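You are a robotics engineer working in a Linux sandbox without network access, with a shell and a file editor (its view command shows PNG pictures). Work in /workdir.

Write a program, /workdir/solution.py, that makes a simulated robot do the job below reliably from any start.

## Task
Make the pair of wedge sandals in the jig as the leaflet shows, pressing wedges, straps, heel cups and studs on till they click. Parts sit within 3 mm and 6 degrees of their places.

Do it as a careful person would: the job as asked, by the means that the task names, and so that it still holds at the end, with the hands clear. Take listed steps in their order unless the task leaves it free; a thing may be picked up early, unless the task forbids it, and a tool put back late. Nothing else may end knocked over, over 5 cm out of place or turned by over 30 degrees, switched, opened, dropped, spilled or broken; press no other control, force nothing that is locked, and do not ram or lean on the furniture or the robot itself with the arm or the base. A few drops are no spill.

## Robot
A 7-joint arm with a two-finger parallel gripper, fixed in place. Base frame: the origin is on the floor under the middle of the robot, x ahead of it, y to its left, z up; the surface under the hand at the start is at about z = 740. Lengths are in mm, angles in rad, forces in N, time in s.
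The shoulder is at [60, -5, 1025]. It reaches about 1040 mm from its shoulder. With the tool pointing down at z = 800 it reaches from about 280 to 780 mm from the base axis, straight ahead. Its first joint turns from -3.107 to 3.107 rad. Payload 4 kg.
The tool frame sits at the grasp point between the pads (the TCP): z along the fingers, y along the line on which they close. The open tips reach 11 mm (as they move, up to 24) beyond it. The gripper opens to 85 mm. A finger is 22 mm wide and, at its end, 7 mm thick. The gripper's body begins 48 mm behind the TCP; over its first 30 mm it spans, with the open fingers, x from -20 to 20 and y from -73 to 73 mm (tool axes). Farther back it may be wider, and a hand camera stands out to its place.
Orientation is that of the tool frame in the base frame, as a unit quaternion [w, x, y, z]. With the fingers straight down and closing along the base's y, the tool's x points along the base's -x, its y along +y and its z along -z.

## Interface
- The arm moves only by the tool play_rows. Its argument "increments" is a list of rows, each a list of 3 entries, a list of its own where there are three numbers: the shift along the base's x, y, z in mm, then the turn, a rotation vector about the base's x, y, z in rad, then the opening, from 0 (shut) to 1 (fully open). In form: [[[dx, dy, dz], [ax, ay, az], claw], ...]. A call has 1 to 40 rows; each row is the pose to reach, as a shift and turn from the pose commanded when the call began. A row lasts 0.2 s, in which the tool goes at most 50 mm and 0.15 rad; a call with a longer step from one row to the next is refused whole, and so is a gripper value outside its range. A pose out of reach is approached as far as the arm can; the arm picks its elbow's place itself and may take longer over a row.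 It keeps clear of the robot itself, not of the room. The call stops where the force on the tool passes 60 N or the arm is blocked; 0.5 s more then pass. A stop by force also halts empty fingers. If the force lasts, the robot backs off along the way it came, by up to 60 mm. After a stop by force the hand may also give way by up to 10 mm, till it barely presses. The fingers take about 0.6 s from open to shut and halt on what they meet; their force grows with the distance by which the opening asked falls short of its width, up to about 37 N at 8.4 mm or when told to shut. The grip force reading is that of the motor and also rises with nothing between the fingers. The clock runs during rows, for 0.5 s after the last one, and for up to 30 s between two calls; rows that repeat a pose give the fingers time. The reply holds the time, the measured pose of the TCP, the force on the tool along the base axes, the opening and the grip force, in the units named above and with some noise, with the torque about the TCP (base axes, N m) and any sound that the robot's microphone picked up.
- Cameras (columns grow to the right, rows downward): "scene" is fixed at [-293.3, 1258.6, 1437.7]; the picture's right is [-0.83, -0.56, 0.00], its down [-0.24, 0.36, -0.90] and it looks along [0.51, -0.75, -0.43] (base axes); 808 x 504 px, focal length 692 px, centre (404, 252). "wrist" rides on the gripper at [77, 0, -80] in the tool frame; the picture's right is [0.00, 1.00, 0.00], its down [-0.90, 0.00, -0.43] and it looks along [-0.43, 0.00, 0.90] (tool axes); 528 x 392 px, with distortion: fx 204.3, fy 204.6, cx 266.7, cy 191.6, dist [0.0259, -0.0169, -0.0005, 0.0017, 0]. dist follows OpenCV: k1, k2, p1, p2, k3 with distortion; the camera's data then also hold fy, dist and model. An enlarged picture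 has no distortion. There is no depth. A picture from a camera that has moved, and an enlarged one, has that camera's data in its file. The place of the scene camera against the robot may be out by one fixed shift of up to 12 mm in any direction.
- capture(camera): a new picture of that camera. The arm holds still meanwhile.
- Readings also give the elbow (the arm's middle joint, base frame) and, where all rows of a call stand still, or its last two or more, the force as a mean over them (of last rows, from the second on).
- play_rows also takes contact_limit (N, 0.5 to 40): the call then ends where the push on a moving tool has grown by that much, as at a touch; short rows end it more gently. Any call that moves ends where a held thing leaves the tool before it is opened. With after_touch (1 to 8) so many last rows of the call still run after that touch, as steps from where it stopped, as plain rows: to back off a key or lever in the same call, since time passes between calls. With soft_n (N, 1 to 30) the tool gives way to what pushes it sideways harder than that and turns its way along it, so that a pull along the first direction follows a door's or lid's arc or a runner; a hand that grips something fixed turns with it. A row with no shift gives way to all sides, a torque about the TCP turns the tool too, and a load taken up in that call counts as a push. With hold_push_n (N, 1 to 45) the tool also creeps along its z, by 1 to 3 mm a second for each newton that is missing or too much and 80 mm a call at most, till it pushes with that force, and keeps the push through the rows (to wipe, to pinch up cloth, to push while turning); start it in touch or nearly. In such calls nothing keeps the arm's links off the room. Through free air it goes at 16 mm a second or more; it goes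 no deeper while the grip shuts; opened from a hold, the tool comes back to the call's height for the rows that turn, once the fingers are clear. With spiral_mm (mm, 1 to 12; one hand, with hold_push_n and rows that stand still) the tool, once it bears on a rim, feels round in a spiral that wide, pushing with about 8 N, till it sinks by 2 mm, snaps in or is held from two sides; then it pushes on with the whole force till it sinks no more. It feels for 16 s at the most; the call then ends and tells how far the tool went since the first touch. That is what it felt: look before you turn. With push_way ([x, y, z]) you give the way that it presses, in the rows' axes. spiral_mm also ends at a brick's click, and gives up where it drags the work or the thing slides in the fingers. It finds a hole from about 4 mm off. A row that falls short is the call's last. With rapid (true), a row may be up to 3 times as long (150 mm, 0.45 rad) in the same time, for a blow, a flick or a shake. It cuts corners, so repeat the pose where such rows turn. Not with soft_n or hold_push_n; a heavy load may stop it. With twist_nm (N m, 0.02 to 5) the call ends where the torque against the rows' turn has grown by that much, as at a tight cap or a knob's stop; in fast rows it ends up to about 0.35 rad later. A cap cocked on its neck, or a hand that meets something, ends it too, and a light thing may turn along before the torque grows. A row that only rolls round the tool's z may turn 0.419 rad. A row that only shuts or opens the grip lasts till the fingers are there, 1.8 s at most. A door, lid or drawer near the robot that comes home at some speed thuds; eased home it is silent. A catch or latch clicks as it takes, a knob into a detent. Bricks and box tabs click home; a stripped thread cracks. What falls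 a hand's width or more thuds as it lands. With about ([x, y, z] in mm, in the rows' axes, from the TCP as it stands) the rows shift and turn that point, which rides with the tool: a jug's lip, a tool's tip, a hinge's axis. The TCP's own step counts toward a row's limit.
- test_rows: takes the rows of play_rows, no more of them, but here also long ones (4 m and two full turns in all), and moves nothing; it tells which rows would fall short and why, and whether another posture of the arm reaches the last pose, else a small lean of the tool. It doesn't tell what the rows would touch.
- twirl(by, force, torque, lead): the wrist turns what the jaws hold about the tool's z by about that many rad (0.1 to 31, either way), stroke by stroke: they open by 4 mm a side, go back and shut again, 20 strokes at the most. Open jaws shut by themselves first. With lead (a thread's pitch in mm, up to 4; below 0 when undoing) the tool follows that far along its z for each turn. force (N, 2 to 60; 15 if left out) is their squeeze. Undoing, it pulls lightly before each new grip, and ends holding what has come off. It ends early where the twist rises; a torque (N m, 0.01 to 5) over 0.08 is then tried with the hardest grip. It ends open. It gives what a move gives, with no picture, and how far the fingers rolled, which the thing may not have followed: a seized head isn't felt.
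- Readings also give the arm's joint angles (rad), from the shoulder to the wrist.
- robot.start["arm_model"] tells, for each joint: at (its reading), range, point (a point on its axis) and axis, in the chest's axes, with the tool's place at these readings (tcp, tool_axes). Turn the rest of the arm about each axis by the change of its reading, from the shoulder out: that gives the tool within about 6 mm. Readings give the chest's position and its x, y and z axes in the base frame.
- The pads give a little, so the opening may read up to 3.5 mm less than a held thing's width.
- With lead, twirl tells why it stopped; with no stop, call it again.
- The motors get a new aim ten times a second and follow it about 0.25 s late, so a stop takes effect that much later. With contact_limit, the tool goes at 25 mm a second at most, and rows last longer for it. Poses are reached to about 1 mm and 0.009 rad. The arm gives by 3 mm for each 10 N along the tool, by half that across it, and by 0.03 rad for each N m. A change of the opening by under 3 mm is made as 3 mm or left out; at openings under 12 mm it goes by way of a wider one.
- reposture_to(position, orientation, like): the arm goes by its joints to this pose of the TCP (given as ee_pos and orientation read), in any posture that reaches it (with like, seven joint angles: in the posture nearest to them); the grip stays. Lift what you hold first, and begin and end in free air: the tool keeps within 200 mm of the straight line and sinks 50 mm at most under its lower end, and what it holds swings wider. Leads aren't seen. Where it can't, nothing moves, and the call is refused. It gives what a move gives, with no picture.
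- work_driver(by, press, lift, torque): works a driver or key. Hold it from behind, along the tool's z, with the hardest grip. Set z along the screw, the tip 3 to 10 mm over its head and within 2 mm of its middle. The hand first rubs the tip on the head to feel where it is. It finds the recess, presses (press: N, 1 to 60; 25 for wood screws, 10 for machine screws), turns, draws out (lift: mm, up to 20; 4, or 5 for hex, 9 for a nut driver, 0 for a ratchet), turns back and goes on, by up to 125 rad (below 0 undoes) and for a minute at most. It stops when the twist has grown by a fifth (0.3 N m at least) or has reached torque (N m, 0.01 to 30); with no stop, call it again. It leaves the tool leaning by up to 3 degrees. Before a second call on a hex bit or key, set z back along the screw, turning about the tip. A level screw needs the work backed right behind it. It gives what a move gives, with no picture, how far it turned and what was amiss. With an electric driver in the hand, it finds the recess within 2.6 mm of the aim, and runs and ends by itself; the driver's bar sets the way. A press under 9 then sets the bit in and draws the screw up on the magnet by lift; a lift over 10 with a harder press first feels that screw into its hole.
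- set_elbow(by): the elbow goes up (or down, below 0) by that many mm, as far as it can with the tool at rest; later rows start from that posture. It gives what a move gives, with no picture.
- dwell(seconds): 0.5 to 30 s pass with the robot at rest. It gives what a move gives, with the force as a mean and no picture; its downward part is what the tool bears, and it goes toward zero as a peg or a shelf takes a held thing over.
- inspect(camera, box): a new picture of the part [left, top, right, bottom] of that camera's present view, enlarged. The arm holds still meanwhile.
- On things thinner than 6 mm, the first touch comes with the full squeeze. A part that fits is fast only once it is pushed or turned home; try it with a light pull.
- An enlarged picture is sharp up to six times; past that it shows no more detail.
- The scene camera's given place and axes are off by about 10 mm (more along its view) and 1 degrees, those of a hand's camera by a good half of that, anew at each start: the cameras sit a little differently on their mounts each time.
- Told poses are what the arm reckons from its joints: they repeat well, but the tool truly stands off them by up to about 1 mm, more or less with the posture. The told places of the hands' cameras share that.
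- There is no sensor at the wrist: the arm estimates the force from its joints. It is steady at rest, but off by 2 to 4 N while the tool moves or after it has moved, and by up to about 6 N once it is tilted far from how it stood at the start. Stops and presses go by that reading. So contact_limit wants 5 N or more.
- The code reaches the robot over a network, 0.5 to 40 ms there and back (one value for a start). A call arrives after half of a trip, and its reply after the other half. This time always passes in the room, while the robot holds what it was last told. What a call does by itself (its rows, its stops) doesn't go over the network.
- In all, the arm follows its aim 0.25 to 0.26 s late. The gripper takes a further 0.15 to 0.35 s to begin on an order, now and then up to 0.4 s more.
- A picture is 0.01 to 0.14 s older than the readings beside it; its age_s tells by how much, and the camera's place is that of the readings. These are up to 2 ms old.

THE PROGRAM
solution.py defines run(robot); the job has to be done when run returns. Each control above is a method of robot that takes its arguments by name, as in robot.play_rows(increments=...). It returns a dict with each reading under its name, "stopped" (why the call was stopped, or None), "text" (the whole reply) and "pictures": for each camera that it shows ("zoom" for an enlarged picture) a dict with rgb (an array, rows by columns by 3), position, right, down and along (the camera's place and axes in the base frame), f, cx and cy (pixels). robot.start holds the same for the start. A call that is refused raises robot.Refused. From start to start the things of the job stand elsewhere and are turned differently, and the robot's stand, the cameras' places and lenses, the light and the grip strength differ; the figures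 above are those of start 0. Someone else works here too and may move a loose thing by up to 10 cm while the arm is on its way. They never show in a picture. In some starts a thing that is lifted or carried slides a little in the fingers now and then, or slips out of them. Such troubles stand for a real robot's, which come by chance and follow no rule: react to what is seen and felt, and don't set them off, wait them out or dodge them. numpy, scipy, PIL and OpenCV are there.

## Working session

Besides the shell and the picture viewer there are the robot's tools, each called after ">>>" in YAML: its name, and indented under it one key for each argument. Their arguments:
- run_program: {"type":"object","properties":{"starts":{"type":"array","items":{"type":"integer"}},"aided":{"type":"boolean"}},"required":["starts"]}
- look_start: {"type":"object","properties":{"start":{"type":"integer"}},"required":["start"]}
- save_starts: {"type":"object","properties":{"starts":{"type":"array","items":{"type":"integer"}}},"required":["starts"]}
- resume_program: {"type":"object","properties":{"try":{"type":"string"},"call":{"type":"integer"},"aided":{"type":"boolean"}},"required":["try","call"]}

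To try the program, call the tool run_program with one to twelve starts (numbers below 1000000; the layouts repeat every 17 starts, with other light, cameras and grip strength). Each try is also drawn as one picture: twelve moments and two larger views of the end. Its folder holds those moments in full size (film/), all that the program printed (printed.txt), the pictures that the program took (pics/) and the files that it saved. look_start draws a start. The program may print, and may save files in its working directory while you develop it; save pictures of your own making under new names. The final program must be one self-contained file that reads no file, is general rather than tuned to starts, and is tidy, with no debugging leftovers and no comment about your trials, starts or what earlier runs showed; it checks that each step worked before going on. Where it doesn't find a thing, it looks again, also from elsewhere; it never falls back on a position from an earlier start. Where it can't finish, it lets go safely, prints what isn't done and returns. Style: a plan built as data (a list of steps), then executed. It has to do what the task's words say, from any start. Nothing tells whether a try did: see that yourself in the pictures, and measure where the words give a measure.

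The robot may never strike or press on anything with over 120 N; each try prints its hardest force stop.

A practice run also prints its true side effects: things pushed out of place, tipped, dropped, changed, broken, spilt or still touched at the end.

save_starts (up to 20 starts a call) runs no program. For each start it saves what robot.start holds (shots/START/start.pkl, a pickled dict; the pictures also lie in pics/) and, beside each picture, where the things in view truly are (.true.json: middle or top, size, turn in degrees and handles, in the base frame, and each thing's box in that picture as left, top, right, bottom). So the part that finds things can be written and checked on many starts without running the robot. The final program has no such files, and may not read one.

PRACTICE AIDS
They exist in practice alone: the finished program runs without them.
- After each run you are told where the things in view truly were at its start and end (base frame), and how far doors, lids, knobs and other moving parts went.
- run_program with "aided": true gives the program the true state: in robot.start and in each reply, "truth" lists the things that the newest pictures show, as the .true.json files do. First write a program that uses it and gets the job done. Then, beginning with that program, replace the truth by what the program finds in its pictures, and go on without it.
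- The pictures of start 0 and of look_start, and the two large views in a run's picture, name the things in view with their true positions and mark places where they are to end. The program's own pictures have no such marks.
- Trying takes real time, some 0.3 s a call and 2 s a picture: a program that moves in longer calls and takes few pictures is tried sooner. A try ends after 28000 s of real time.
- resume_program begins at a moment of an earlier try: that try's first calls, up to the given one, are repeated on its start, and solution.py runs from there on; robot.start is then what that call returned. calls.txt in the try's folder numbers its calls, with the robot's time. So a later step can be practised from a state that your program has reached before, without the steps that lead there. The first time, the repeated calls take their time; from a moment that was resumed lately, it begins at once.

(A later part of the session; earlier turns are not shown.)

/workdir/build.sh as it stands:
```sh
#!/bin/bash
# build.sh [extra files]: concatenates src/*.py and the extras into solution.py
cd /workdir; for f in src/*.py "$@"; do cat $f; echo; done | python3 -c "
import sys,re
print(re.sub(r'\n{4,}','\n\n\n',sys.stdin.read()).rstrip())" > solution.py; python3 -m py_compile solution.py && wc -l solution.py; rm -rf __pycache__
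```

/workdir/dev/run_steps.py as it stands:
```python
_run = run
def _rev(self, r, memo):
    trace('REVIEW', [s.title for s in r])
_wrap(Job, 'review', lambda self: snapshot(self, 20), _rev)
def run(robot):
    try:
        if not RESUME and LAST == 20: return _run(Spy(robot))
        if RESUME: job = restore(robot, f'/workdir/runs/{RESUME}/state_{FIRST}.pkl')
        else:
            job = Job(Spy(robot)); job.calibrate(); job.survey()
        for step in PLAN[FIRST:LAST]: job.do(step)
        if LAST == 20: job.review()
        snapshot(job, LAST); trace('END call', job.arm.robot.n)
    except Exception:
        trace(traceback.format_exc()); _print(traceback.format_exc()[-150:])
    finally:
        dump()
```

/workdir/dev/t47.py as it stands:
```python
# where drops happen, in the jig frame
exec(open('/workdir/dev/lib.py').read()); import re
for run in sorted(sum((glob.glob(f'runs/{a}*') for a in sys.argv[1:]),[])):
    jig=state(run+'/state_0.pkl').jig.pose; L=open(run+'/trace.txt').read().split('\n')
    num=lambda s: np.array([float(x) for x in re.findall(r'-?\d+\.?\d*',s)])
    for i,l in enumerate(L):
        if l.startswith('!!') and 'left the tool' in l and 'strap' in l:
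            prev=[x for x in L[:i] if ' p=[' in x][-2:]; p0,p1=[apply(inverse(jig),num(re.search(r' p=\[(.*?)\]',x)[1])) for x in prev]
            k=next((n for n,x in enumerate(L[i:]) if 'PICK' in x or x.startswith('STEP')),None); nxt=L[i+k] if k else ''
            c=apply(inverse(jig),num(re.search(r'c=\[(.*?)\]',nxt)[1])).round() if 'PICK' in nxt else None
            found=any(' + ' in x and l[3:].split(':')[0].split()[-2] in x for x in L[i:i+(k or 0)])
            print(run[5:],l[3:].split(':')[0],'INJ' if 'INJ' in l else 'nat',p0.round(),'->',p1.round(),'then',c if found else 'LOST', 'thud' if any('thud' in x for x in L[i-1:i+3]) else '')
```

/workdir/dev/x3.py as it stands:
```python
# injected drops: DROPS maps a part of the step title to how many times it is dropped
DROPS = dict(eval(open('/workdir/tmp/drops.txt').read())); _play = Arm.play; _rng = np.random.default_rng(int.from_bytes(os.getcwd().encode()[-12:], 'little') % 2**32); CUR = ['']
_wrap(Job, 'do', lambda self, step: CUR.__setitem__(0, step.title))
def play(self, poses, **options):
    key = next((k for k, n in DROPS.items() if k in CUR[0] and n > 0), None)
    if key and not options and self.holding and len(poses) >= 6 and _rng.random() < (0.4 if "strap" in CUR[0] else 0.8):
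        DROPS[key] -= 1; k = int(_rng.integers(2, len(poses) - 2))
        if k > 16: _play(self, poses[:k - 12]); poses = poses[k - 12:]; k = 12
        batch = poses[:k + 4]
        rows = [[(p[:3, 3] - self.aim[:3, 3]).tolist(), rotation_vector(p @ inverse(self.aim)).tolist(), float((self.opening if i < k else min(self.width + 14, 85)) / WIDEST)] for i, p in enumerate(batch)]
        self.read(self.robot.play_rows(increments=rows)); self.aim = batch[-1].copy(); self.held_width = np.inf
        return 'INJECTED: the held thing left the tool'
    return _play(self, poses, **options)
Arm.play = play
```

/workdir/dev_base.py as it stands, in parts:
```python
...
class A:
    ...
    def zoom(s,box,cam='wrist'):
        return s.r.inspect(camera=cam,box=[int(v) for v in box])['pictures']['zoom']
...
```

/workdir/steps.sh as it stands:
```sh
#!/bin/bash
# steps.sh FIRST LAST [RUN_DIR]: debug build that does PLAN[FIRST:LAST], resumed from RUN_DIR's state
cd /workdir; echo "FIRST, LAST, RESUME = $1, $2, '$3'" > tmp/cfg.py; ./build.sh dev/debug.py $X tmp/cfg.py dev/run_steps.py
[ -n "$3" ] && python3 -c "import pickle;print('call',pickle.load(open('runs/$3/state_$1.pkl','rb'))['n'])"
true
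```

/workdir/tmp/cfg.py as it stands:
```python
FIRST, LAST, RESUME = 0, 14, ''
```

View /workdir/runs/045_start48/film.png

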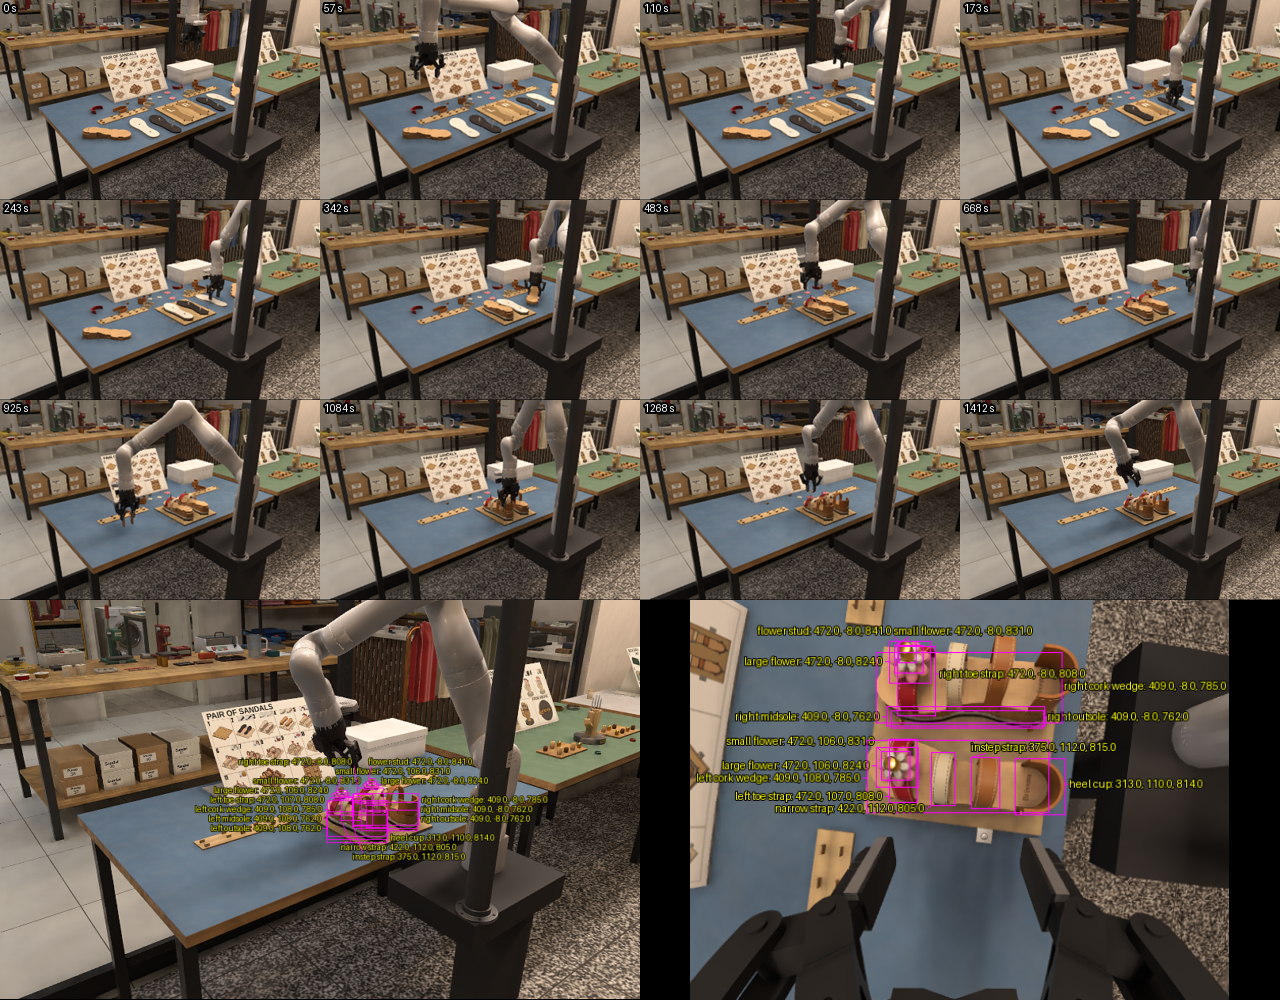

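```bash
cd /workdir; ls runs/045_start48/pics | head -16; ls runs/045_start48/pics | tail -4; cat mont.py; python3 - <<'EOF'
import glob,cv2,numpy as np
ims=[]
for s in range(47,55):
    im=cv2.imread(f'/workdir/runs/045_start{s}/film.png'); ims.append(im[600:900,690:1230])
p=[sorted(glob.glob(f'/workdir/runs/045_start{s}/pics/*.png'))[-1] for s in range(47,55)]
ims=[cv2.resize(cv2.imread(x),(480,356)) for x in p]
cv2.imwrite('/workdir/tmp/a.png',np.vstack([np.hstack(ims[:4]),np.hstack(ims[4:])]))
EOF
```

```text
000_scene.json
000_scene.png
000_wrist.json
000_wrist.png
001_zoom.json
001_zoom.png
004_zoom.json
004_zoom.png
006_zoom.json
006_zoom.png
009_zoom.json
009_zoom.png
011_zoom.json
011_zoom.png
014_zoom.json
014_zoom.png
806_zoom.json
806_zoom.png
810_zoom.json
810_zoom.png
import sys,cv2,numpy as np,glob
def mont(files,out,cols=3,rot=False,scale=1,label=True):
    ims=[]
    for f in files:
        im=cv2.imread(f) if isinstance(f,str) else f
        if rot: im=im[::-1,::-1].copy()
        if scale!=1: im=cv2.resize(im,None,fx=scale,fy=scale,interpolation=cv2.INTER_AREA if scale<1 else cv2.INTER_CUBIC)
        if label and isinstance(f,str): cv2.putText(im,f.split('/')[-1][:-4],(3,14),0,0.5,(0,255,255),1)
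        ims.append(im)
    h=max(i.shape[0] for i in ims); w=max(i.shape[1] for i in ims)
    rows=(len(ims)+cols-1)//cols
    M=np.zeros((h*rows,w*cols,3),np.uint8)
    for k,i in enumerate(ims): M[k//cols*h:k//cols*h+i.shape[0],k%cols*w:k%cols*w+i.shape[1]]=i
    cv2.imwrite(out,M)
if __name__=='__main__':
    import argparse
    p=argparse.ArgumentParser(); p.add_argument('files',nargs='+'); p.add_argument('-o',default='tmp/m.png'); p.add_argument('-c',type=int,default=3); p.add_argument('-r',action='store_true'); p.add_argument('-s',type=float,default=1)
    a=p.parse_args(); mont(a.files,a.o,a.c,a.r,a.s)
```

View /workdir/tmp/a.png

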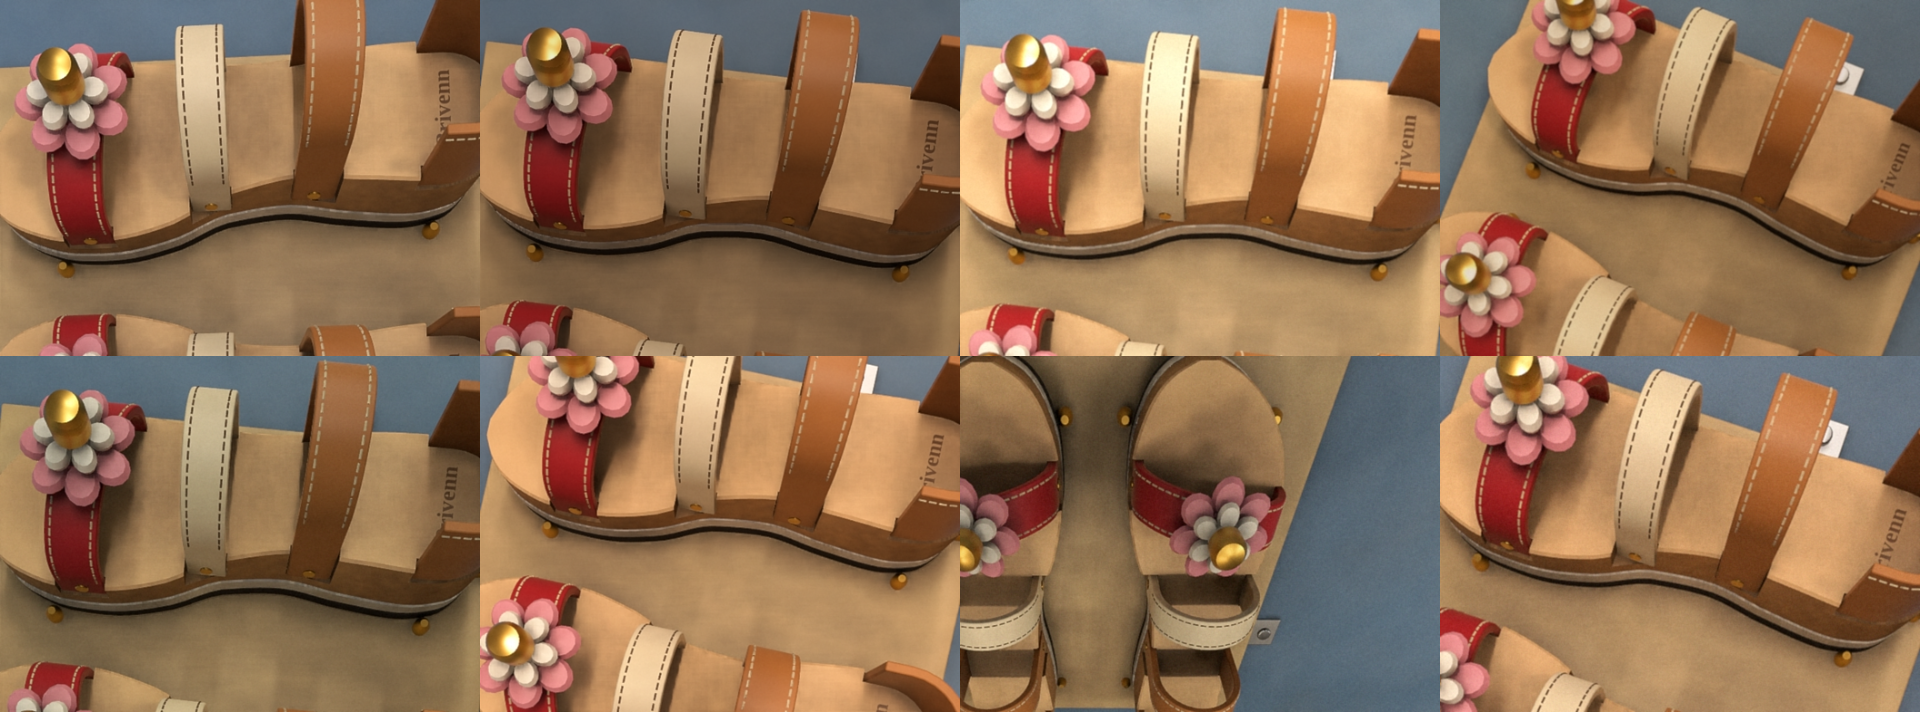

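```bash
cd /workdir; python3 - <<'EOF'
import glob,cv2,numpy as np
ims=[cv2.resize(cv2.imread(sorted(glob.glob(f'/workdir/runs/045_start{s}/pics/*zoom.png'))[5]),(480,356))[:260] for s in range(47,55)]
cv2.imwrite('/workdir/tmp/a.png',np.vstack([np.hstack(ims[:4]),np.hstack(ims[4:])]))
EOF
ls tmp/*leaf* runs/00[1-3]*/ 2>/dev/null | head -30
```

```text
runs/002_start0/:
calls.txt
film
film.png
pics
printed.txt
solution.py

runs/003_start0/:
calls.txt
film
film.png
pics
printed.txt
solution.py
```

View /workdir/tmp/a.png

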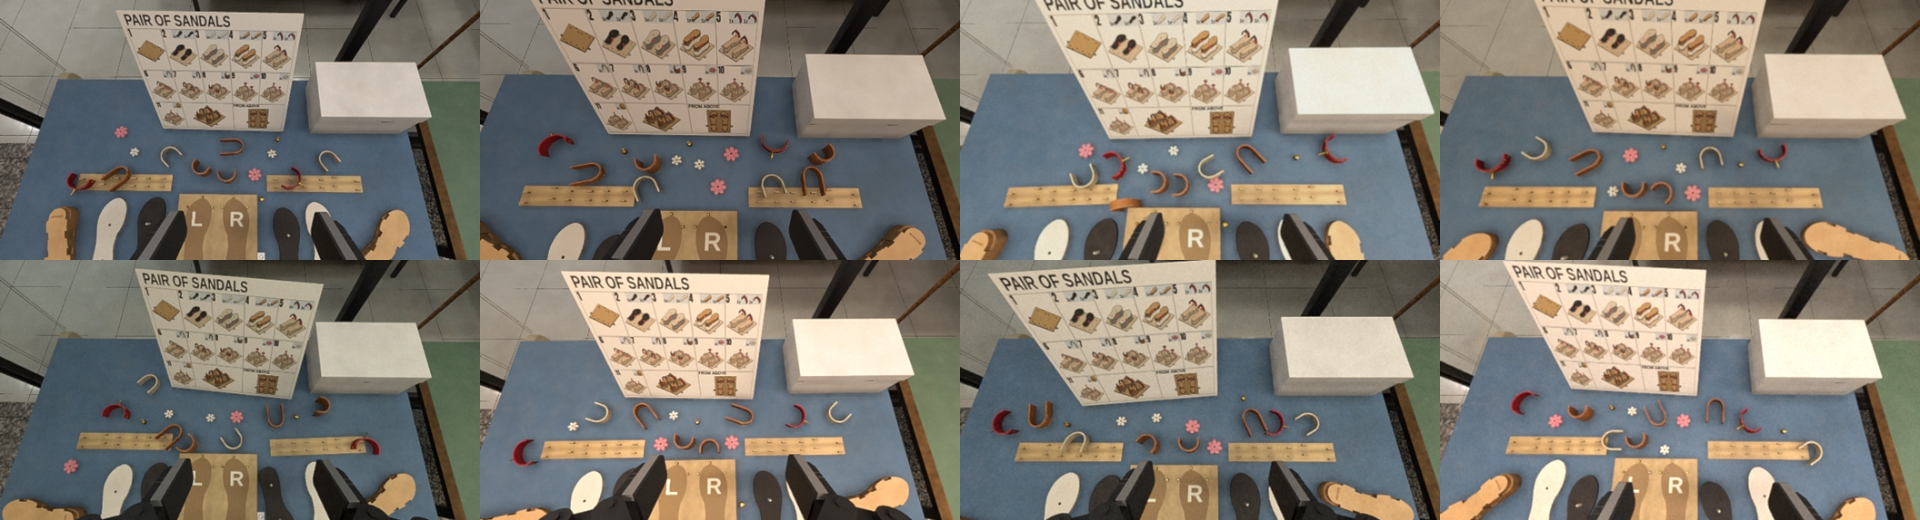

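```bash
cd /workdir; cat tmp/drops.txt; echo '{"toe strap":2,"narrow strap":2,"instep strap":2,"cup":1,"flower":1,"stud":1}' > tmp/drops.txt; X=dev/x3.py ./steps.sh 0 20
```

```text
{'left outsole':1,'right midsole':1,'right wedge':1,'left toe':1,'right toe':1,'left narrow':1,'right narrow':1,'left instep':1,'right instep':1,'left heel':1,'right heel':1}
2279 solution.py
```

>>> run_program:
  starts: [55,56,57,58,59,60,61,62]

```text
start 55: the program ran to its end; ended at 2084 s after 974 calls; force stops 0; side effects: none; picture: runs/046_start55/film.png
truly, at the start (base frame, mm): left outsole middle [440.0, 259.0, 752.0], turned -92.0 degrees; left midsole middle [450.0, 359.0, 744.0], turned -90.0 degrees; large flower middle [813.0, 301.0, 743.0], turned -166.0 degrees; small flower middle [721.0, 215.0, 743.0], turned 93.0 degrees; right outsole middle [438.0, -141.0, 752.0], turned -90.0 degrees; right midsole middle [453.0, -252.0, 744.0], turned -93.0 degrees; large flower middle [643.0, -28.0, 743.0], turned -4.0 degrees; small flower middle [717.0, 165.0, 743.0], turned -12.0 degrees; left cork wedge middle [444.0, 529.0, 758.0], turned -45.0 degrees; left toe strap middle [654.0, 516.0, 753.0], turned 86.0 degrees; narrow strap middle [624.0, 320.0, 754.0], turned 177.0 degrees; instep strap middle [745.0, 68.0, 750.0], turned 179.0 degrees; heel cup middle [664.0, 80.0, 761.0], turned -101.0 degrees; flower stud middle [760.0, 2.0, 746.0], turned 102.0 degrees; right cork wedge middle [435.0, -362.0, 758.0], turned -93.0 degrees; right toe strap middle [740.0, -287.0, 751.0], turned 170.0 degrees
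truly, at the end (base frame, mm): left outsole middle [459.0, 108.0, 762.0], turned -89.0 degrees; left midsole middle [459.0, 108.0, 762.0], turned -89.0 degrees; large flower middle [521.0, -8.0, 824.0], turned 166.0 degrees; small flower middle [522.0, -8.0, 831.0], turned 92.0 degrees; right outsole middle [458.0, -8.0, 762.0], turned -91.0 degrees; right midsole middle [458.0, -7.0, 762.0], turned -91.0 degrees; large flower middle [521.0, 107.0, 824.0], turned 13.0 degrees; small flower middle [522.0, 108.0, 831.0], turned -29.0 degrees; left cork wedge middle [459.0, 108.0, 785.0], turned -89.0 degrees; left toe strap middle [522.0, 107.0, 808.0], turned -89.0 degrees; narrow strap middle [472.0, 112.0, 805.0], turned 91.0 degrees; instep strap middle [425.0, 112.0, 815.0], turned -89.0 degrees; heel cup middle [363.0, 109.0, 814.0], turned -90.0 degrees; flower stud middle [521.0, -8.0, 841.0], turned 88.0 degrees; right cork wedge middle [458.0, -8.0, 785.0], turned -91.0 degrees; right toe strap middle [521.0, -8.0, 808.0], turned -91.0 degrees
left toe strap: stopped in row 13: the held thing left the tool; the commanded pose is now the measured one
left toe strap: INJECTED: the held thing left the tool
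left narrow strap: INJECTED: the held thing left the tool
left narrow strap: INJECTED: the held thing left the tool
left narrow strap: stopped in row 9: the held thing left the tool; the commanded pose is now the measured one
left instep strap: INJECTED: the held thing left the tool
left instep strap: INJECTED: the held thing left the tool
left heel cup: INJECTED: the held thing left the tool
left heel cup: the heel cup is not seen in the hand
left large flower: INJECTED: the held thing left the tool
left stud: INJECTED: the held thing left the tool
Both sandals are made.

start 56: the program ran to its end; ended at 1659 s after 500 calls; force stops 0; side effects: sandal ball l on the floor; picture: runs/046_start56/film.png
truly, at the start (base frame, mm): left outsole middle [245.0, 442.0, 752.0], turned -41.0 degrees; left midsole middle [160.0, 525.0, 744.0], turned -50.0 degrees; large flower middle [443.0, 533.0, 743.0], turned -45.0 degrees; small flower middle [438.0, 617.0, 743.0], turned -74.0 degrees; right outsole middle [532.0, 174.0, 752.0], turned -41.0 degrees; right midsole middle [607.0, 100.0, 744.0], turned -45.0 degrees; large flower middle [606.0, 388.0, 743.0], turned -59.0 degrees; left cork wedge middle [95.0, 612.0, 758.0], turned -45.0 degrees; left toe strap middle [177.0, 842.0, 751.0], turned -30.0 degrees; narrow strap middle [-7.0, 660.0, 749.0], turned 95.0 degrees; instep strap middle [312.0, 792.0, 750.0], turned -27.0 degrees; heel cup middle [494.0, 483.0, 761.0], turned -45.0 degrees; right cork wedge middle [722.0, -16.0, 758.0], turned 174.0 degrees; right toe strap middle [764.0, 323.0, 751.0], turned -152.0 degrees; narrow strap middle [564.0, 468.0, 749.0], turned -175.0 degrees; instep strap middle [631.0, 357.0, 756.0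], turned 104.0 degrees
truly, at the end (base frame, mm): left outsole middle [354.0, 365.0, 762.0], turned -45.0 degrees; left midsole middle [354.0, 365.0, 762.0], turned -45.0 degrees; large flower middle [443.0, 533.0, 743.0], turned -45.0 degrees; small flower middle [438.0, 617.0, 743.0], turned -74.0 degrees; right outsole middle [436.0, 284.0, 762.0], turned -45.0 degrees; right midsole middle [436.0, 284.0, 762.0], turned -45.0 degrees; large flower middle [606.0, 388.0, 743.0], turned -59.0 degrees; left cork wedge middle [354.0, 365.0, 785.0], turned -45.0 degrees; left toe strap middle [399.0, 409.0, 808.0], turned -45.0 degrees; narrow strap middle [583.0, 104.0, 9.0], turned -167.0 degrees; instep strap middle [312.0, 792.0, 750.0], turned -27.0 degrees; heel cup middle [494.0, 483.0, 761.0], turned -45.0 degrees; right cork wedge middle [436.0, 284.0, 785.0], turned -45.0 degrees; right toe strap middle [480.0, 329.0, 808.0], turned -45.0 degrees; narrow strap middle [360.0, 377.0, 805.0], turned 135.0 degrees; instep strap middle [631.0, 357.0, 756.0], turned 104.0 degrees
left toe strap: the left toe strap is not seen in the hand
left toe strap: INJECTED: the held thing left the tool
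left narrow strap: INJECTED: the held thing left the tool
left narrow strap: INJECTED: the held thing left the tool
Stopped: no narrow strap is to be found
Not done: right narrow strap, left instep strap, right instep strap, left heel cup, right heel cup, left large flower, right large flower, left small flower, right small flower, left stud, right stud

start 57: the program ran to its end; ended at 1818 s after 951 calls; force stops 0; side effects: none; picture: runs/046_start57/film.png
truly, at the start (base frame, mm): left outsole middle [185.0, 531.0, 752.0], turned -38.0 degrees; left midsole middle [77.0, 607.0, 744.0], turned -51.0 degrees; large flower middle [334.0, 723.0, 743.0], turned 41.0 degrees; small flower middle [486.0, 577.0, 743.0], turned 12.0 degrees; right outsole middle [462.0, 246.0, 752.0], turned -45.0 degrees; right midsole middle [524.0, 150.0, 744.0], turned -42.0 degrees; large flower middle [718.0, 379.0, 743.0], turned -98.0 degrees; small flower middle [614.0, 477.0, 743.0], turned -138.0 degrees; left cork wedge middle [-1.0, 714.0, 758.0], turned 126.0 degrees; left toe strap middle [313.0, 869.0, 751.0], turned -140.0 degrees; narrow strap middle [370.0, 797.0, 749.0], turned -120.0 degrees; instep strap middle [559.0, 518.0, 750.0], turned -30.0 degrees; heel cup middle [394.0, 564.0, 761.0], turned 22.0 degrees; flower stud middle [429.0, 656.0, 746.0], turned -121.0 degrees; right cork wedge middle [612.0, 96.0, 758.0], turned -45.0 degrees; right toe strap middle [741.0, 363.0, 757.0], turned -139.0 degrees
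truly, at the end (base frame, mm): left outsole middle [283.0, 437.0, 762.0], turned -45.0 degrees; left midsole middle [282.0, 437.0, 762.0], turned -45.0 degrees; large flower middle [328.0, 481.0, 824.0], turned 58.0 degrees; small flower middle [408.0, 400.0, 831.0], turned 16.0 degrees; right outsole middle [365.0, 354.0, 762.0], turned -44.0 degrees; right midsole middle [364.0, 354.0, 762.0], turned -44.0 degrees; large flower middle [407.0, 400.0, 824.0], turned -97.0 degrees; small flower middle [327.0, 481.0, 831.0], turned -165.0 degrees; left cork wedge middle [283.0, 437.0, 785.0], turned -45.0 degrees; left toe strap middle [328.0, 481.0, 807.0], turned -45.0 degrees; narrow strap middle [377.0, 360.0, 805.0], turned -44.0 degrees; instep strap middle [344.0, 326.0, 815.0], turned -44.0 degrees; heel cup middle [300.0, 283.0, 814.0], turned -43.0 degrees; flower stud middle [328.0, 481.0, 841.0], turned -105.0 degrees; right cork wedge middle [365.0, 354.0, 785.0], turned -44.0 degrees; right toe strap middle [408.0, 400.0, 808.0], turned -44.0 degrees
right toe strap: INJECTED: the held thing left the tool
left instep strap: INJECTED: the held thing left the tool
left instep strap: INJECTED: the held thing left the tool
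right heel cup: INJECTED: the held thing left the tool
left large flower: INJECTED: the held thing left the tool
left stud: INJECTED: the held thing left the tool
right stud: the stud can't be taken
right stud: the stud can't be taken
right stud: the stud can't be taken
right stud: the stud can't be taken
right stud: the stud can't be taken
right stud: the stud can't be taken
right stud: the stud can't be taken
right stud: the stud can't be taken
Stopped: the right stud would not go on
Not done: right stud

start 58: the program ran to its end; ended at 1893 s after 955 calls; force stops 0; side effects: none; picture: runs/046_start58/film.png
truly, at the start (base frame, mm): left outsole middle [452.0, 281.0, 752.0], turned -88.0 degrees; left midsole middle [446.0, 402.0, 744.0], turned -95.0 degrees; large flower middle [741.0, 206.0, 743.0], turned 123.0 degrees; small flower middle [762.0, 300.0, 743.0], turned 156.0 degrees; right outsole middle [446.0, -92.0, 752.0], turned -98.0 degrees; right midsole middle [450.0, -209.0, 744.0], turned -90.0 degrees; large flower middle [640.0, -9.0, 743.0], turned -92.0 degrees; small flower middle [745.0, -33.0, 743.0], turned 74.0 degrees; left cork wedge middle [450.0, 515.0, 758.0], turned -90.0 degrees; left toe strap middle [798.0, 468.0, 751.0], turned -81.0 degrees; narrow strap middle [705.0, 392.0, 749.0], turned 100.0 degrees; instep strap middle [377.0, 639.0, 750.0], turned -115.0 degrees; heel cup middle [641.0, 141.0, 761.0], turned -110.0 degrees; flower stud middle [707.0, 334.0, 746.0], turned -89.0 degrees; right cork wedge middle [442.0, -309.0, 758.0], turned -90.0 degrees; right toe strap middle [726.0, -257.0, 751.0], turned 145.0 degrees
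truly, at the end (base frame, mm): left outsole middle [459.0, 158.0, 762.0], turned -91.0 degrees; left midsole middle [459.0, 158.0, 762.0], turned -91.0 degrees; large flower middle [522.0, 42.0, 824.0], turned 115.0 degrees; small flower middle [522.0, 42.0, 831.0], turned 149.0 degrees; right outsole middle [459.0, 42.0, 762.0], turned -91.0 degrees; right midsole middle [459.0, 42.0, 762.0], turned -91.0 degrees; large flower middle [522.0, 157.0, 824.0], turned -64.0 degrees; small flower middle [522.0, 156.0, 831.0], turned 90.0 degrees; left cork wedge middle [459.0, 158.0, 785.0], turned -91.0 degrees; left toe strap middle [522.0, 157.0, 808.0], turned -91.0 degrees; narrow strap middle [471.0, 37.0, 805.0], turned -91.0 degrees; instep strap middle [424.0, 38.0, 815.0], turned -91.0 degrees; heel cup middle [363.0, 161.0, 814.0], turned -91.0 degrees; flower stud middle [522.0, 41.0, 841.0], turned -89.0 degrees; right cork wedge middle [459.0, 42.0, 785.0], turned -91.0 degrees; right toe strap middle [522.0, 41.0, 808.0], turned -91.0 degrees
right toe strap: INJECTED: the held thing left the tool
left narrow strap: stopped in row 4: the held thing left the tool; the commanded pose is now the measured one
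right narrow strap: INJECTED: the held thing left the tool
right narrow strap: the narrow strap is not seen in the hand
right narrow strap: INJECTED: the held thing left the tool
right narrow strap: the part has moved
right narrow strap: the part has moved
right narrow strap: the part has moved
left instep strap: stopped in row 4: the held thing left the tool; the commanded pose is now the measured one
left instep strap: INJECTED: the held thing left the tool
left instep strap: INJECTED: the held thing left the tool
left heel cup: INJECTED: the held thing left the tool
left large flower: INJECTED: the held thing left the tool
left stud: INJECTED: the held thing left the tool
Both sandals are made.

start 59: the program ran to its end; ended at 1939 s after 909 calls; force stops 0; side effects: none; picture: runs/046_start59/film.png
truly, at the start (base frame, mm): left outsole middle [430.0, 298.0, 752.0], turned 87.0 degrees; left midsole middle [433.0, 412.0, 744.0], turned -95.0 degrees; large flower middle [660.0, 169.0, 743.0], turned -76.0 degrees; small flower middle [751.0, 360.0, 743.0], turned 55.0 degrees; right outsole middle [425.0, -91.0, 752.0], turned -86.0 degrees; right midsole middle [455.0, -213.0, 744.0], turned -87.0 degrees; large flower middle [640.0, -13.0, 743.0], turned -90.0 degrees; small flower middle [752.0, -27.0, 743.0], turned -108.0 degrees; left cork wedge middle [454.0, 572.0, 758.0], turned -64.0 degrees; left toe strap middle [672.0, 410.0, 753.0], turned 62.0 degrees; narrow strap middle [741.0, 203.0, 749.0], turned 81.0 degrees; instep strap middle [635.0, 147.0, 754.0], turned 16.0 degrees; heel cup middle [731.0, 91.0, 761.0], turned -27.0 degrees; flower stud middle [678.0, 299.0, 746.0], turned -118.0 degrees; right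 cork wedge middle [455.0, -384.0, 758.0], turned 125.0 degrees; right toe strap middle [674.0, -171.0, 751.0], turned -98.0 degrees
truly, at the end (base frame, mm): left outsole middle [458.0, 158.0, 762.0], turned -91.0 degrees; left midsole middle [457.0, 158.0, 762.0], turned -92.0 degrees; large flower middle [521.0, 43.0, 824.0], turned -64.0 degrees; small flower middle [521.0, 44.0, 831.0], turned 30.0 degrees; right outsole middle [458.0, 42.0, 762.0], turned -89.0 degrees; right midsole middle [458.0, 42.0, 762.0], turned -89.0 degrees; large flower middle [521.0, 155.0, 824.0], turned -91.0 degrees; small flower middle [521.0, 155.0, 831.0], turned -92.0 degrees; left cork wedge middle [458.0, 158.0, 785.0], turned -91.0 degrees; left toe strap middle [521.0, 155.0, 808.0], turned -91.0 degrees; narrow strap middle [471.0, 38.0, 805.0], turned 91.0 degrees; instep strap middle [424.0, 37.0, 815.0], turned 91.0 degrees; heel cup middle [362.0, 39.0, 814.0], turned -89.0 degrees; flower stud middle [521.0, 155.0, 841.0], turned -107.0 degrees; right cork wedge middle [458.0, 42.0, 785.0], turned -89.0 degrees; right toe strap middle [521.0, 44.0, 808.0], turned 91.0 degrees
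right toe strap: INJECTED: the held thing left the tool
right narrow strap: INJECTED: the held thing left the tool
right narrow strap: INJECTED: the held thing left the tool
left instep strap: INJECTED: the held thing left the tool
left instep strap: INJECTED: the held thing left the tool
left instep strap: the part has moved
left heel cup: INJECTED: the held thing left the tool
left heel cup: the heel cup is not seen in the hand
left large flower: INJECTED: the held thing left the tool
right stud: INJECTED: the held thing left the tool
Both sandals are made.

start 60: the program ran to its end; ended at 1604 s after 718 calls; force stops 0; side effects: sandal cup r on the floor; picture: runs/046_start60/film.png
truly, at the start (base frame, mm): left outsole middle [427.0, 285.0, 752.0], turned -81.0 degrees; left midsole middle [441.0, 414.0, 744.0], turned -91.0 degrees; large flower middle [702.0, 520.0, 743.0], turned 180.0 degrees; small flower middle [737.0, 16.0, 743.0], turned 82.0 degrees; right outsole middle [429.0, -85.0, 752.0], turned -94.0 degrees; right midsole middle [441.0, -211.0, 744.0], turned -89.0 degrees; large flower middle [640.0, -13.0, 743.0], turned -90.0 degrees; small flower middle [657.0, 140.0, 743.0], turned 62.0 degrees; left cork wedge middle [427.0, 600.0, 758.0], turned -40.0 degrees; left toe strap middle [623.0, 614.0, 753.0], turned 130.0 degrees; narrow strap middle [682.0, 224.0, 749.0], turned 123.0 degrees; instep strap middle [821.0, 393.0, 750.0], turned -120.0 degrees; heel cup middle [715.0, -174.0, 761.0], turned 43.0 degrees; flower stud middle [693.0, 286.0, 746.0], turned -55.0 degrees; right cork wedge middle [425.0, -396.0, 758.0], turned -11.0 degrees; right toe strap middle [552.0, -405.0, 751.0], turned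 -99.0 degrees
truly, at the end (base frame, mm): left outsole middle [459.0, 158.0, 762.0], turned -91.0 degrees; left midsole middle [458.0, 158.0, 762.0], turned -91.0 degrees; large flower middle [702.0, 520.0, 743.0], turned 180.0 degrees; small flower middle [737.0, 16.0, 743.0], turned 82.0 degrees; right outsole middle [459.0, 43.0, 762.0], turned -91.0 degrees; right midsole middle [459.0, 43.0, 762.0], turned -91.0 degrees; large flower middle [640.0, -12.0, 743.0], turned -90.0 degrees; small flower middle [657.0, 140.0, 743.0], turned 62.0 degrees; left cork wedge middle [458.0, 158.0, 785.0], turned -91.0 degrees; left toe strap middle [521.0, 156.0, 808.0], turned -91.0 degrees; narrow strap middle [472.0, 163.0, 805.0], turned 89.0 degrees; instep strap middle [425.0, 38.0, 815.0], turned 89.0 degrees; heel cup middle [363.0, 162.0, 814.0], turned -91.0 degrees; flower stud middle [693.0, 286.0, 746.0], turned -55.0 degrees; right cork wedge middle [459.0, 43.0, 785.0], turned -91.0 degrees; right toe strap middle [522.0, 43.0, 808.0], turned 89.0 degrees
right toe strap: INJECTED: the held thing left the tool
right narrow strap: INJECTED: the held thing left the tool
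right narrow strap: INJECTED: the held thing left the tool
left instep strap: INJECTED: the held thing left the tool
left instep strap: INJECTED: the held thing left the tool
left heel cup: INJECTED: the held thing left the tool
Stopped: no heel cup is to be found
Not done: right heel cup, left large flower, right large flower, left small flower, right small flower, left stud, right stud

start 61: the program ran to its end; ended at 1973 s after 807 calls; force stops 0; side effects: sandal cup r on the floor; picture: runs/046_start61/film.png
truly, at the start (base frame, mm): left outsole middle [391.0, 281.0, 752.0], turned -91.0 degrees; left midsole middle [393.0, 407.0, 744.0], turned -83.0 degrees; large flower middle [672.0, -53.0, 743.0], turned -44.0 degrees; small flower middle [684.0, 196.0, 743.0], turned 170.0 degrees; right outsole middle [400.0, -103.0, 752.0], turned -90.0 degrees; right midsole middle [400.0, -209.0, 744.0], turned -90.0 degrees; large flower middle [589.0, 142.0, 743.0], turned 100.0 degrees; small flower middle [705.0, -170.0, 743.0], turned 180.0 degrees; left cork wedge middle [338.0, 610.0, 758.0], turned 16.0 degrees; left toe strap middle [513.0, 579.0, 755.0], turned -63.0 degrees; narrow strap middle [660.0, 477.0, 749.0], turned -95.0 degrees; instep strap middle [585.0, 362.0, 755.0], turned -159.0 degrees; heel cup middle [707.0, 392.0, 761.0], turned 71.0 degrees; flower stud middle [608.0, 230.0, 746.0], turned -72.0 degrees; right cork wedge middle [409.0, -387.0, 758.0], turned 158.0 degrees; right toe strap middle [571.0, -115.0, 760.0], turned 82.0 degrees
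truly, at the end (base frame, mm): left outsole middle [408.0, 158.0, 762.0], turned -89.0 degrees; left midsole middle [408.0, 158.0, 762.0], turned -89.0 degrees; large flower middle [672.0, -53.0, 743.0], turned -44.0 degrees; right outsole middle [408.0, 42.0, 762.0], turned -90.0 degrees; right midsole middle [408.0, 42.0, 762.0], turned -90.0 degrees; large flower middle [589.0, 142.0, 743.0], turned 100.0 degrees; left cork wedge middle [408.0, 158.0, 785.0], turned -89.0 degrees; left toe strap middle [471.0, 158.0, 808.0], turned -89.0 degrees; narrow strap middle [421.0, 163.0, 805.0], turned -89.0 degrees; instep strap middle [374.0, 162.0, 815.0], turned -89.0 degrees; heel cup middle [313.0, 159.0, 814.0], turned -90.0 degrees; right cork wedge middle [408.0, 42.0, 785.0], turned -90.0 degrees; right toe strap middle [471.0, 43.0, 808.0], turned -90.0 degrees; narrow strap middle [421.0, 38.0, 805.0], turned 90.0 degrees; instep strap middle [374.0, 38.0, 815.0], turned -90.0 degrees; heel cup middle [-53.0, 326.0, 19.0], turned -145.0 degrees
right outsole: the part has moved
right midsole: stopped in row 4: the held thing left the tool; the commanded pose is now the measured one
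right wedge: stopped in row 12: the held thing left the tool; the commanded pose is now the measured one
left toe strap: stopped in row 7: the held thing left the tool; the commanded pose is now the measured one
right toe strap: INJECTED: the held thing left the tool
right narrow strap: INJECTED: the held thing left the tool
right narrow strap: INJECTED: the held thing left the tool
left instep strap: INJECTED: the held thing left the tool
left instep strap: INJECTED: the held thing left the tool
left heel cup: INJECTED: the held thing left the tool
Stopped: no heel cup is to be found
Not done: right heel cup, left large flower, right large flower, left small flower, right small flower, left stud, right stud

start 62: the program ran to its end; ended at 1819 s after 768 calls; force stops 0; side effects: none; picture: runs/046_start62/film.png
truly, at the start (base frame, mm): left outsole middle [461.0, 242.0, 752.0], turned -95.0 degrees; left midsole middle [461.0, 384.0, 744.0], turned -87.0 degrees; large flower middle [652.0, 138.0, 743.0], turned 135.0 degrees; small flower middle [699.0, 55.0, 743.0], turned 88.0 degrees; right outsole middle [461.0, -154.0, 752.0], turned -89.0 degrees; right midsole middle [447.0, -258.0, 744.0], turned -93.0 degrees; large flower middle [735.0, -29.0, 743.0], turned 57.0 degrees; small flower middle [649.0, -42.0, 743.0], turned -5.0 degrees; left cork wedge middle [437.0, 529.0, 758.0], turned -71.0 degrees; left toe strap middle [684.0, 324.0, 751.0], turned -104.0 degrees; narrow strap middle [632.0, 590.0, 749.0], turned 22.0 degrees; instep strap middle [723.0, 148.0, 780.0], turned 93.0 degrees; heel cup middle [747.0, -142.0, 761.0], turned -55.0 degrees; flower stud middle [744.0, 420.0, 746.0], turned -178.0 degrees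; right cork wedge middle [450.0, -365.0, 758.0], turned -90.0 degrees; right toe strap middle [512.0, -510.0, 751.0], turned -93.0 degrees
truly, at the end (base frame, mm): left outsole middle [477.0, 150.0, 766.0], turned -123.0 degrees; left midsole middle [477.0, 150.0, 766.0], turned -123.0 degrees; large flower middle [654.0, 135.0, 743.0], turned 130.0 degrees; small flower middle [699.0, 55.0, 743.0], turned 88.0 degrees; right outsole middle [458.0, -8.0, 762.0], turned -90.0 degrees; right midsole middle [458.0, -8.0, 762.0], turned -90.0 degrees; large flower middle [735.0, -29.0, 743.0], turned 57.0 degrees; small flower middle [652.0, -42.0, 743.0], turned 0.0 degrees; left cork wedge middle [475.0, 148.0, 789.0], turned -123.0 degrees; left toe strap middle [526.0, 111.0, 811.0], turned -123.0 degrees; narrow strap middle [471.0, -12.0, 805.0], turned -91.0 degrees; instep strap middle [447.0, 168.0, 819.0], turned 57.0 degrees; heel cup middle [380.0, 109.0, 771.0], turned -85.0 degrees; right cork wedge middle [458.0, -8.0, 785.0], turned -91.0 degrees; right toe strap middle [521.0, -7.0, 808.0], turned 90.0 degrees; narrow strap middle [487.0, 143.0, 809.0], turned 57.0 degrees
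right toe strap: INJECTED: the held thing left the tool
right toe strap: stopped in row 5: the held thing left the tool; the commanded pose is now the measured one
right narrow strap: INJECTED: the held thing left the tool
right narrow strap: INJECTED: the held thing left the tool
right instep strap: INJECTED: the held thing left the tool
right instep strap: INJECTED: the held thing left the tool
left heel cup: INJECTED: the held thing left the tool
left heel cup: the part is not home
left heel cup: the part is not home
Stopped: no heel cup is to be found
Not done: left heel cup, right heel cup, left large flower, right large flower, left small flower, right small flower, left stud, right stud
```

```bash
cd /workdir; ./build.sh; cmp solution.py bak/solution_045.py && echo same; cat tv.sh; python3 dev/t47.py 046_start56; for s in 60 61; do echo == $s; grep -n -B8 -A3 '!! left heel cup: INJ' runs/046_start$s/trace.txt | cut -c1-220; done
```

```text
2145 solution.py
same
#!/bin/bash
# tv.sh RUN FROM_REGEX N [keep-regex]: events with view numbers
awk -v pat="$2" '$0~pat{f=1} f' /workdir/runs/$1/trace.txt | grep -E "view [0-9]|^!!|^STEP|PICK|REST|SEEN|HUNT|load sup|TOUCH|^      [-+~] .*(${4:-.})|FINAL|AIM" | sed -E 's/ +#[0-9]+ view ([0-9]+) f=[0-9]+/v\1/; s/ seen=[0-9.]+//; s/([0-9]{3})\.[0-9]+/\1/g; s/ +/ /g; s/ goal=.*//' | awk '/^v[0-9]/{printf "%s ", $0; next} {print}' | head -${3:-60} | cut -c1-140
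046_start56 left toe strap INJ [429.  21.  74.] -> [266.  89. 106.] then [256.  39.   1.] 
046_start56 left narrow strap INJ [-520.  -44.   35.] -> [-457.  -52.   90.] then [-557.  -35.   -2.] thud
046_start56 left narrow strap INJ [271.  19.  35.] -> [262.  29.  93.] then [ 18. 221.  -2.] thud
== 60
771-  PICK heel cup         c=[636.3  60.5 760.5] yaw=132.4 tilt=0.1 sup=0.87 seen=1.00 w=55.6 lean=0 goal=[628.23  53.16 777.35]
772-   #574 1151.2s play[3] d=[  0.    0.  -24.1]  p=[628.0, 52.7, 812.5] F=[-0.2, -1.4, -0.5] w=65.9/0   
773-   #575 view 145 f=886
774-   #576 1153.5s play[8] d=[  0.    0.1 -35.5] {'contact_limit': 6} p=[628.2, 53.1, 776.7] F=[0.3, -2.4, -0.5] w=65.9/0   
775-   #577 1155.4s play[1] d=[0. 0. 0.]  p=[628.5, 53.2, 777.4] F=[0.1, -1.8, -0.2] w=52.1/14   
776-   #578 1156.7s play[4] d=[ 0.  0. 25.]  p=[627.9, 52.7, 802.1] F=[-0.1, -1.4, -0.9] w=52.1/13   
777-   #579 1158.6s play[6] d=[-34.9  30.6  53.6]  p=[593.2, 83.4, 855.1] F=[0.0, -2.9, -2.5] w=52.1/14   
778-   #580 1162.4s play[16] d=[-220.8   78.6   51.7]  p=[372.5, 162.4, 906.9] F=[-0.7, -2.0, -0.5] w=66.4/0 q=[-0.4  0.8 -1.4  2.   0.8  1.2  1.8]  {'heard': 'thud'}
779:!! left heel cup: INJECTED: the held thing left the tool
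780-   #581 1163.1s play[1] d=[0. 0. 0.]  p=[372.5, 162.4, 906.9] F=[-0.4, -1.6, -0.7] w=66.4/0   
781-   #582 1164.0s play[2] d=[ 0.  0. 10.]  p=[372.2, 162.5, 917.4] F=[-0.1, -2.0, -0.7] w=66.4/0   
782-   #583 1168.7s play[20] d=[-58.  -28.9 -12.8]  p=[314.3, 133.3, 904.7] F=[1.6, -1.6, -0.1] w=70.3/0 q=[-0.2  0.2 -0.8  2.2  0.2  0.8 -0.3]  
== 61
904-   #652 1459.6s play[10] d=[ 55.  -70.4 -28.5]  p=[666.0, 108.0, 838.6] F=[-1.3, 4.6, -2.0] w=65.9/0 q=[ 0.4  1.   0.6  1.1 -0.5  1.2  1.3]  
905-  PICK heel cup         c=[669.7 118.  761.6] yaw=156.1 tilt=0.1 sup=0.90 seen=1.00 w=55.6 lean=0 goal=[665.28 108.09 778.43]
906-   #653 1460.7s play[3] d=[ -0.1   0.  -24.3]  p=[664.6, 107.9, 814.1] F=[1.3, 1.4, -0.7] w=65.9/0   
907-   #654 view 185 f=852
908-   #655 1463.0s play[8] d=[  0.1   0.  -35.5] {'contact_limit': 6} p=[665.1, 108.0, 778.3] F=[1.6, 2.8, -1.4] w=65.9/0   
909-   #656 1464.7s play[1] d=[0. 0. 0.]  p=[666.1, 107.5, 779.0] F=[-0.1, 3.5, 0.7] w=52.3/12   
910-   #657 1466.0s play[4] d=[ 0.  0. 25.]  p=[665.8, 108.0, 803.3] F=[0.3, 1.9, -1.3] w=52.3/11   
911-   #658 1470.4s play[19] d=[-341.6   50.9  104.4]  p=[323.7, 158.5, 908.0] F=[1.5, 1.9, -2.8] w=66.7/0 q=[ 0.7  0.2  0.2  2.2 -0.   0.8  2.7]  {'heard': 'thud, thud'}
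912:!! left heel cup: INJECTED: the held thing left the tool
913-   #659 1471.2s play[1] d=[0. 0. 0.]  p=[324.1, 158.6, 907.9] F=[1.6, 2.0, -2.8] w=66.7/0   {'heard': 'thud'}
914-   #660 1472.1s play[2] d=[ 0.  0. 10.]  p=[323.8, 158.4, 918.0] F=[0.5, 3.2, -1.1] w=66.7/0   
915-   #661 1476.7s play[20] d=[-54.1 -28.8  -7.1]  p=[269.7, 129.9, 910.4] F=[1.6, 5.5, -0.9] w=71.0/0 q=[ 0.9  0.1  0.3  2.3 -0.   0.8  0. ]  
```

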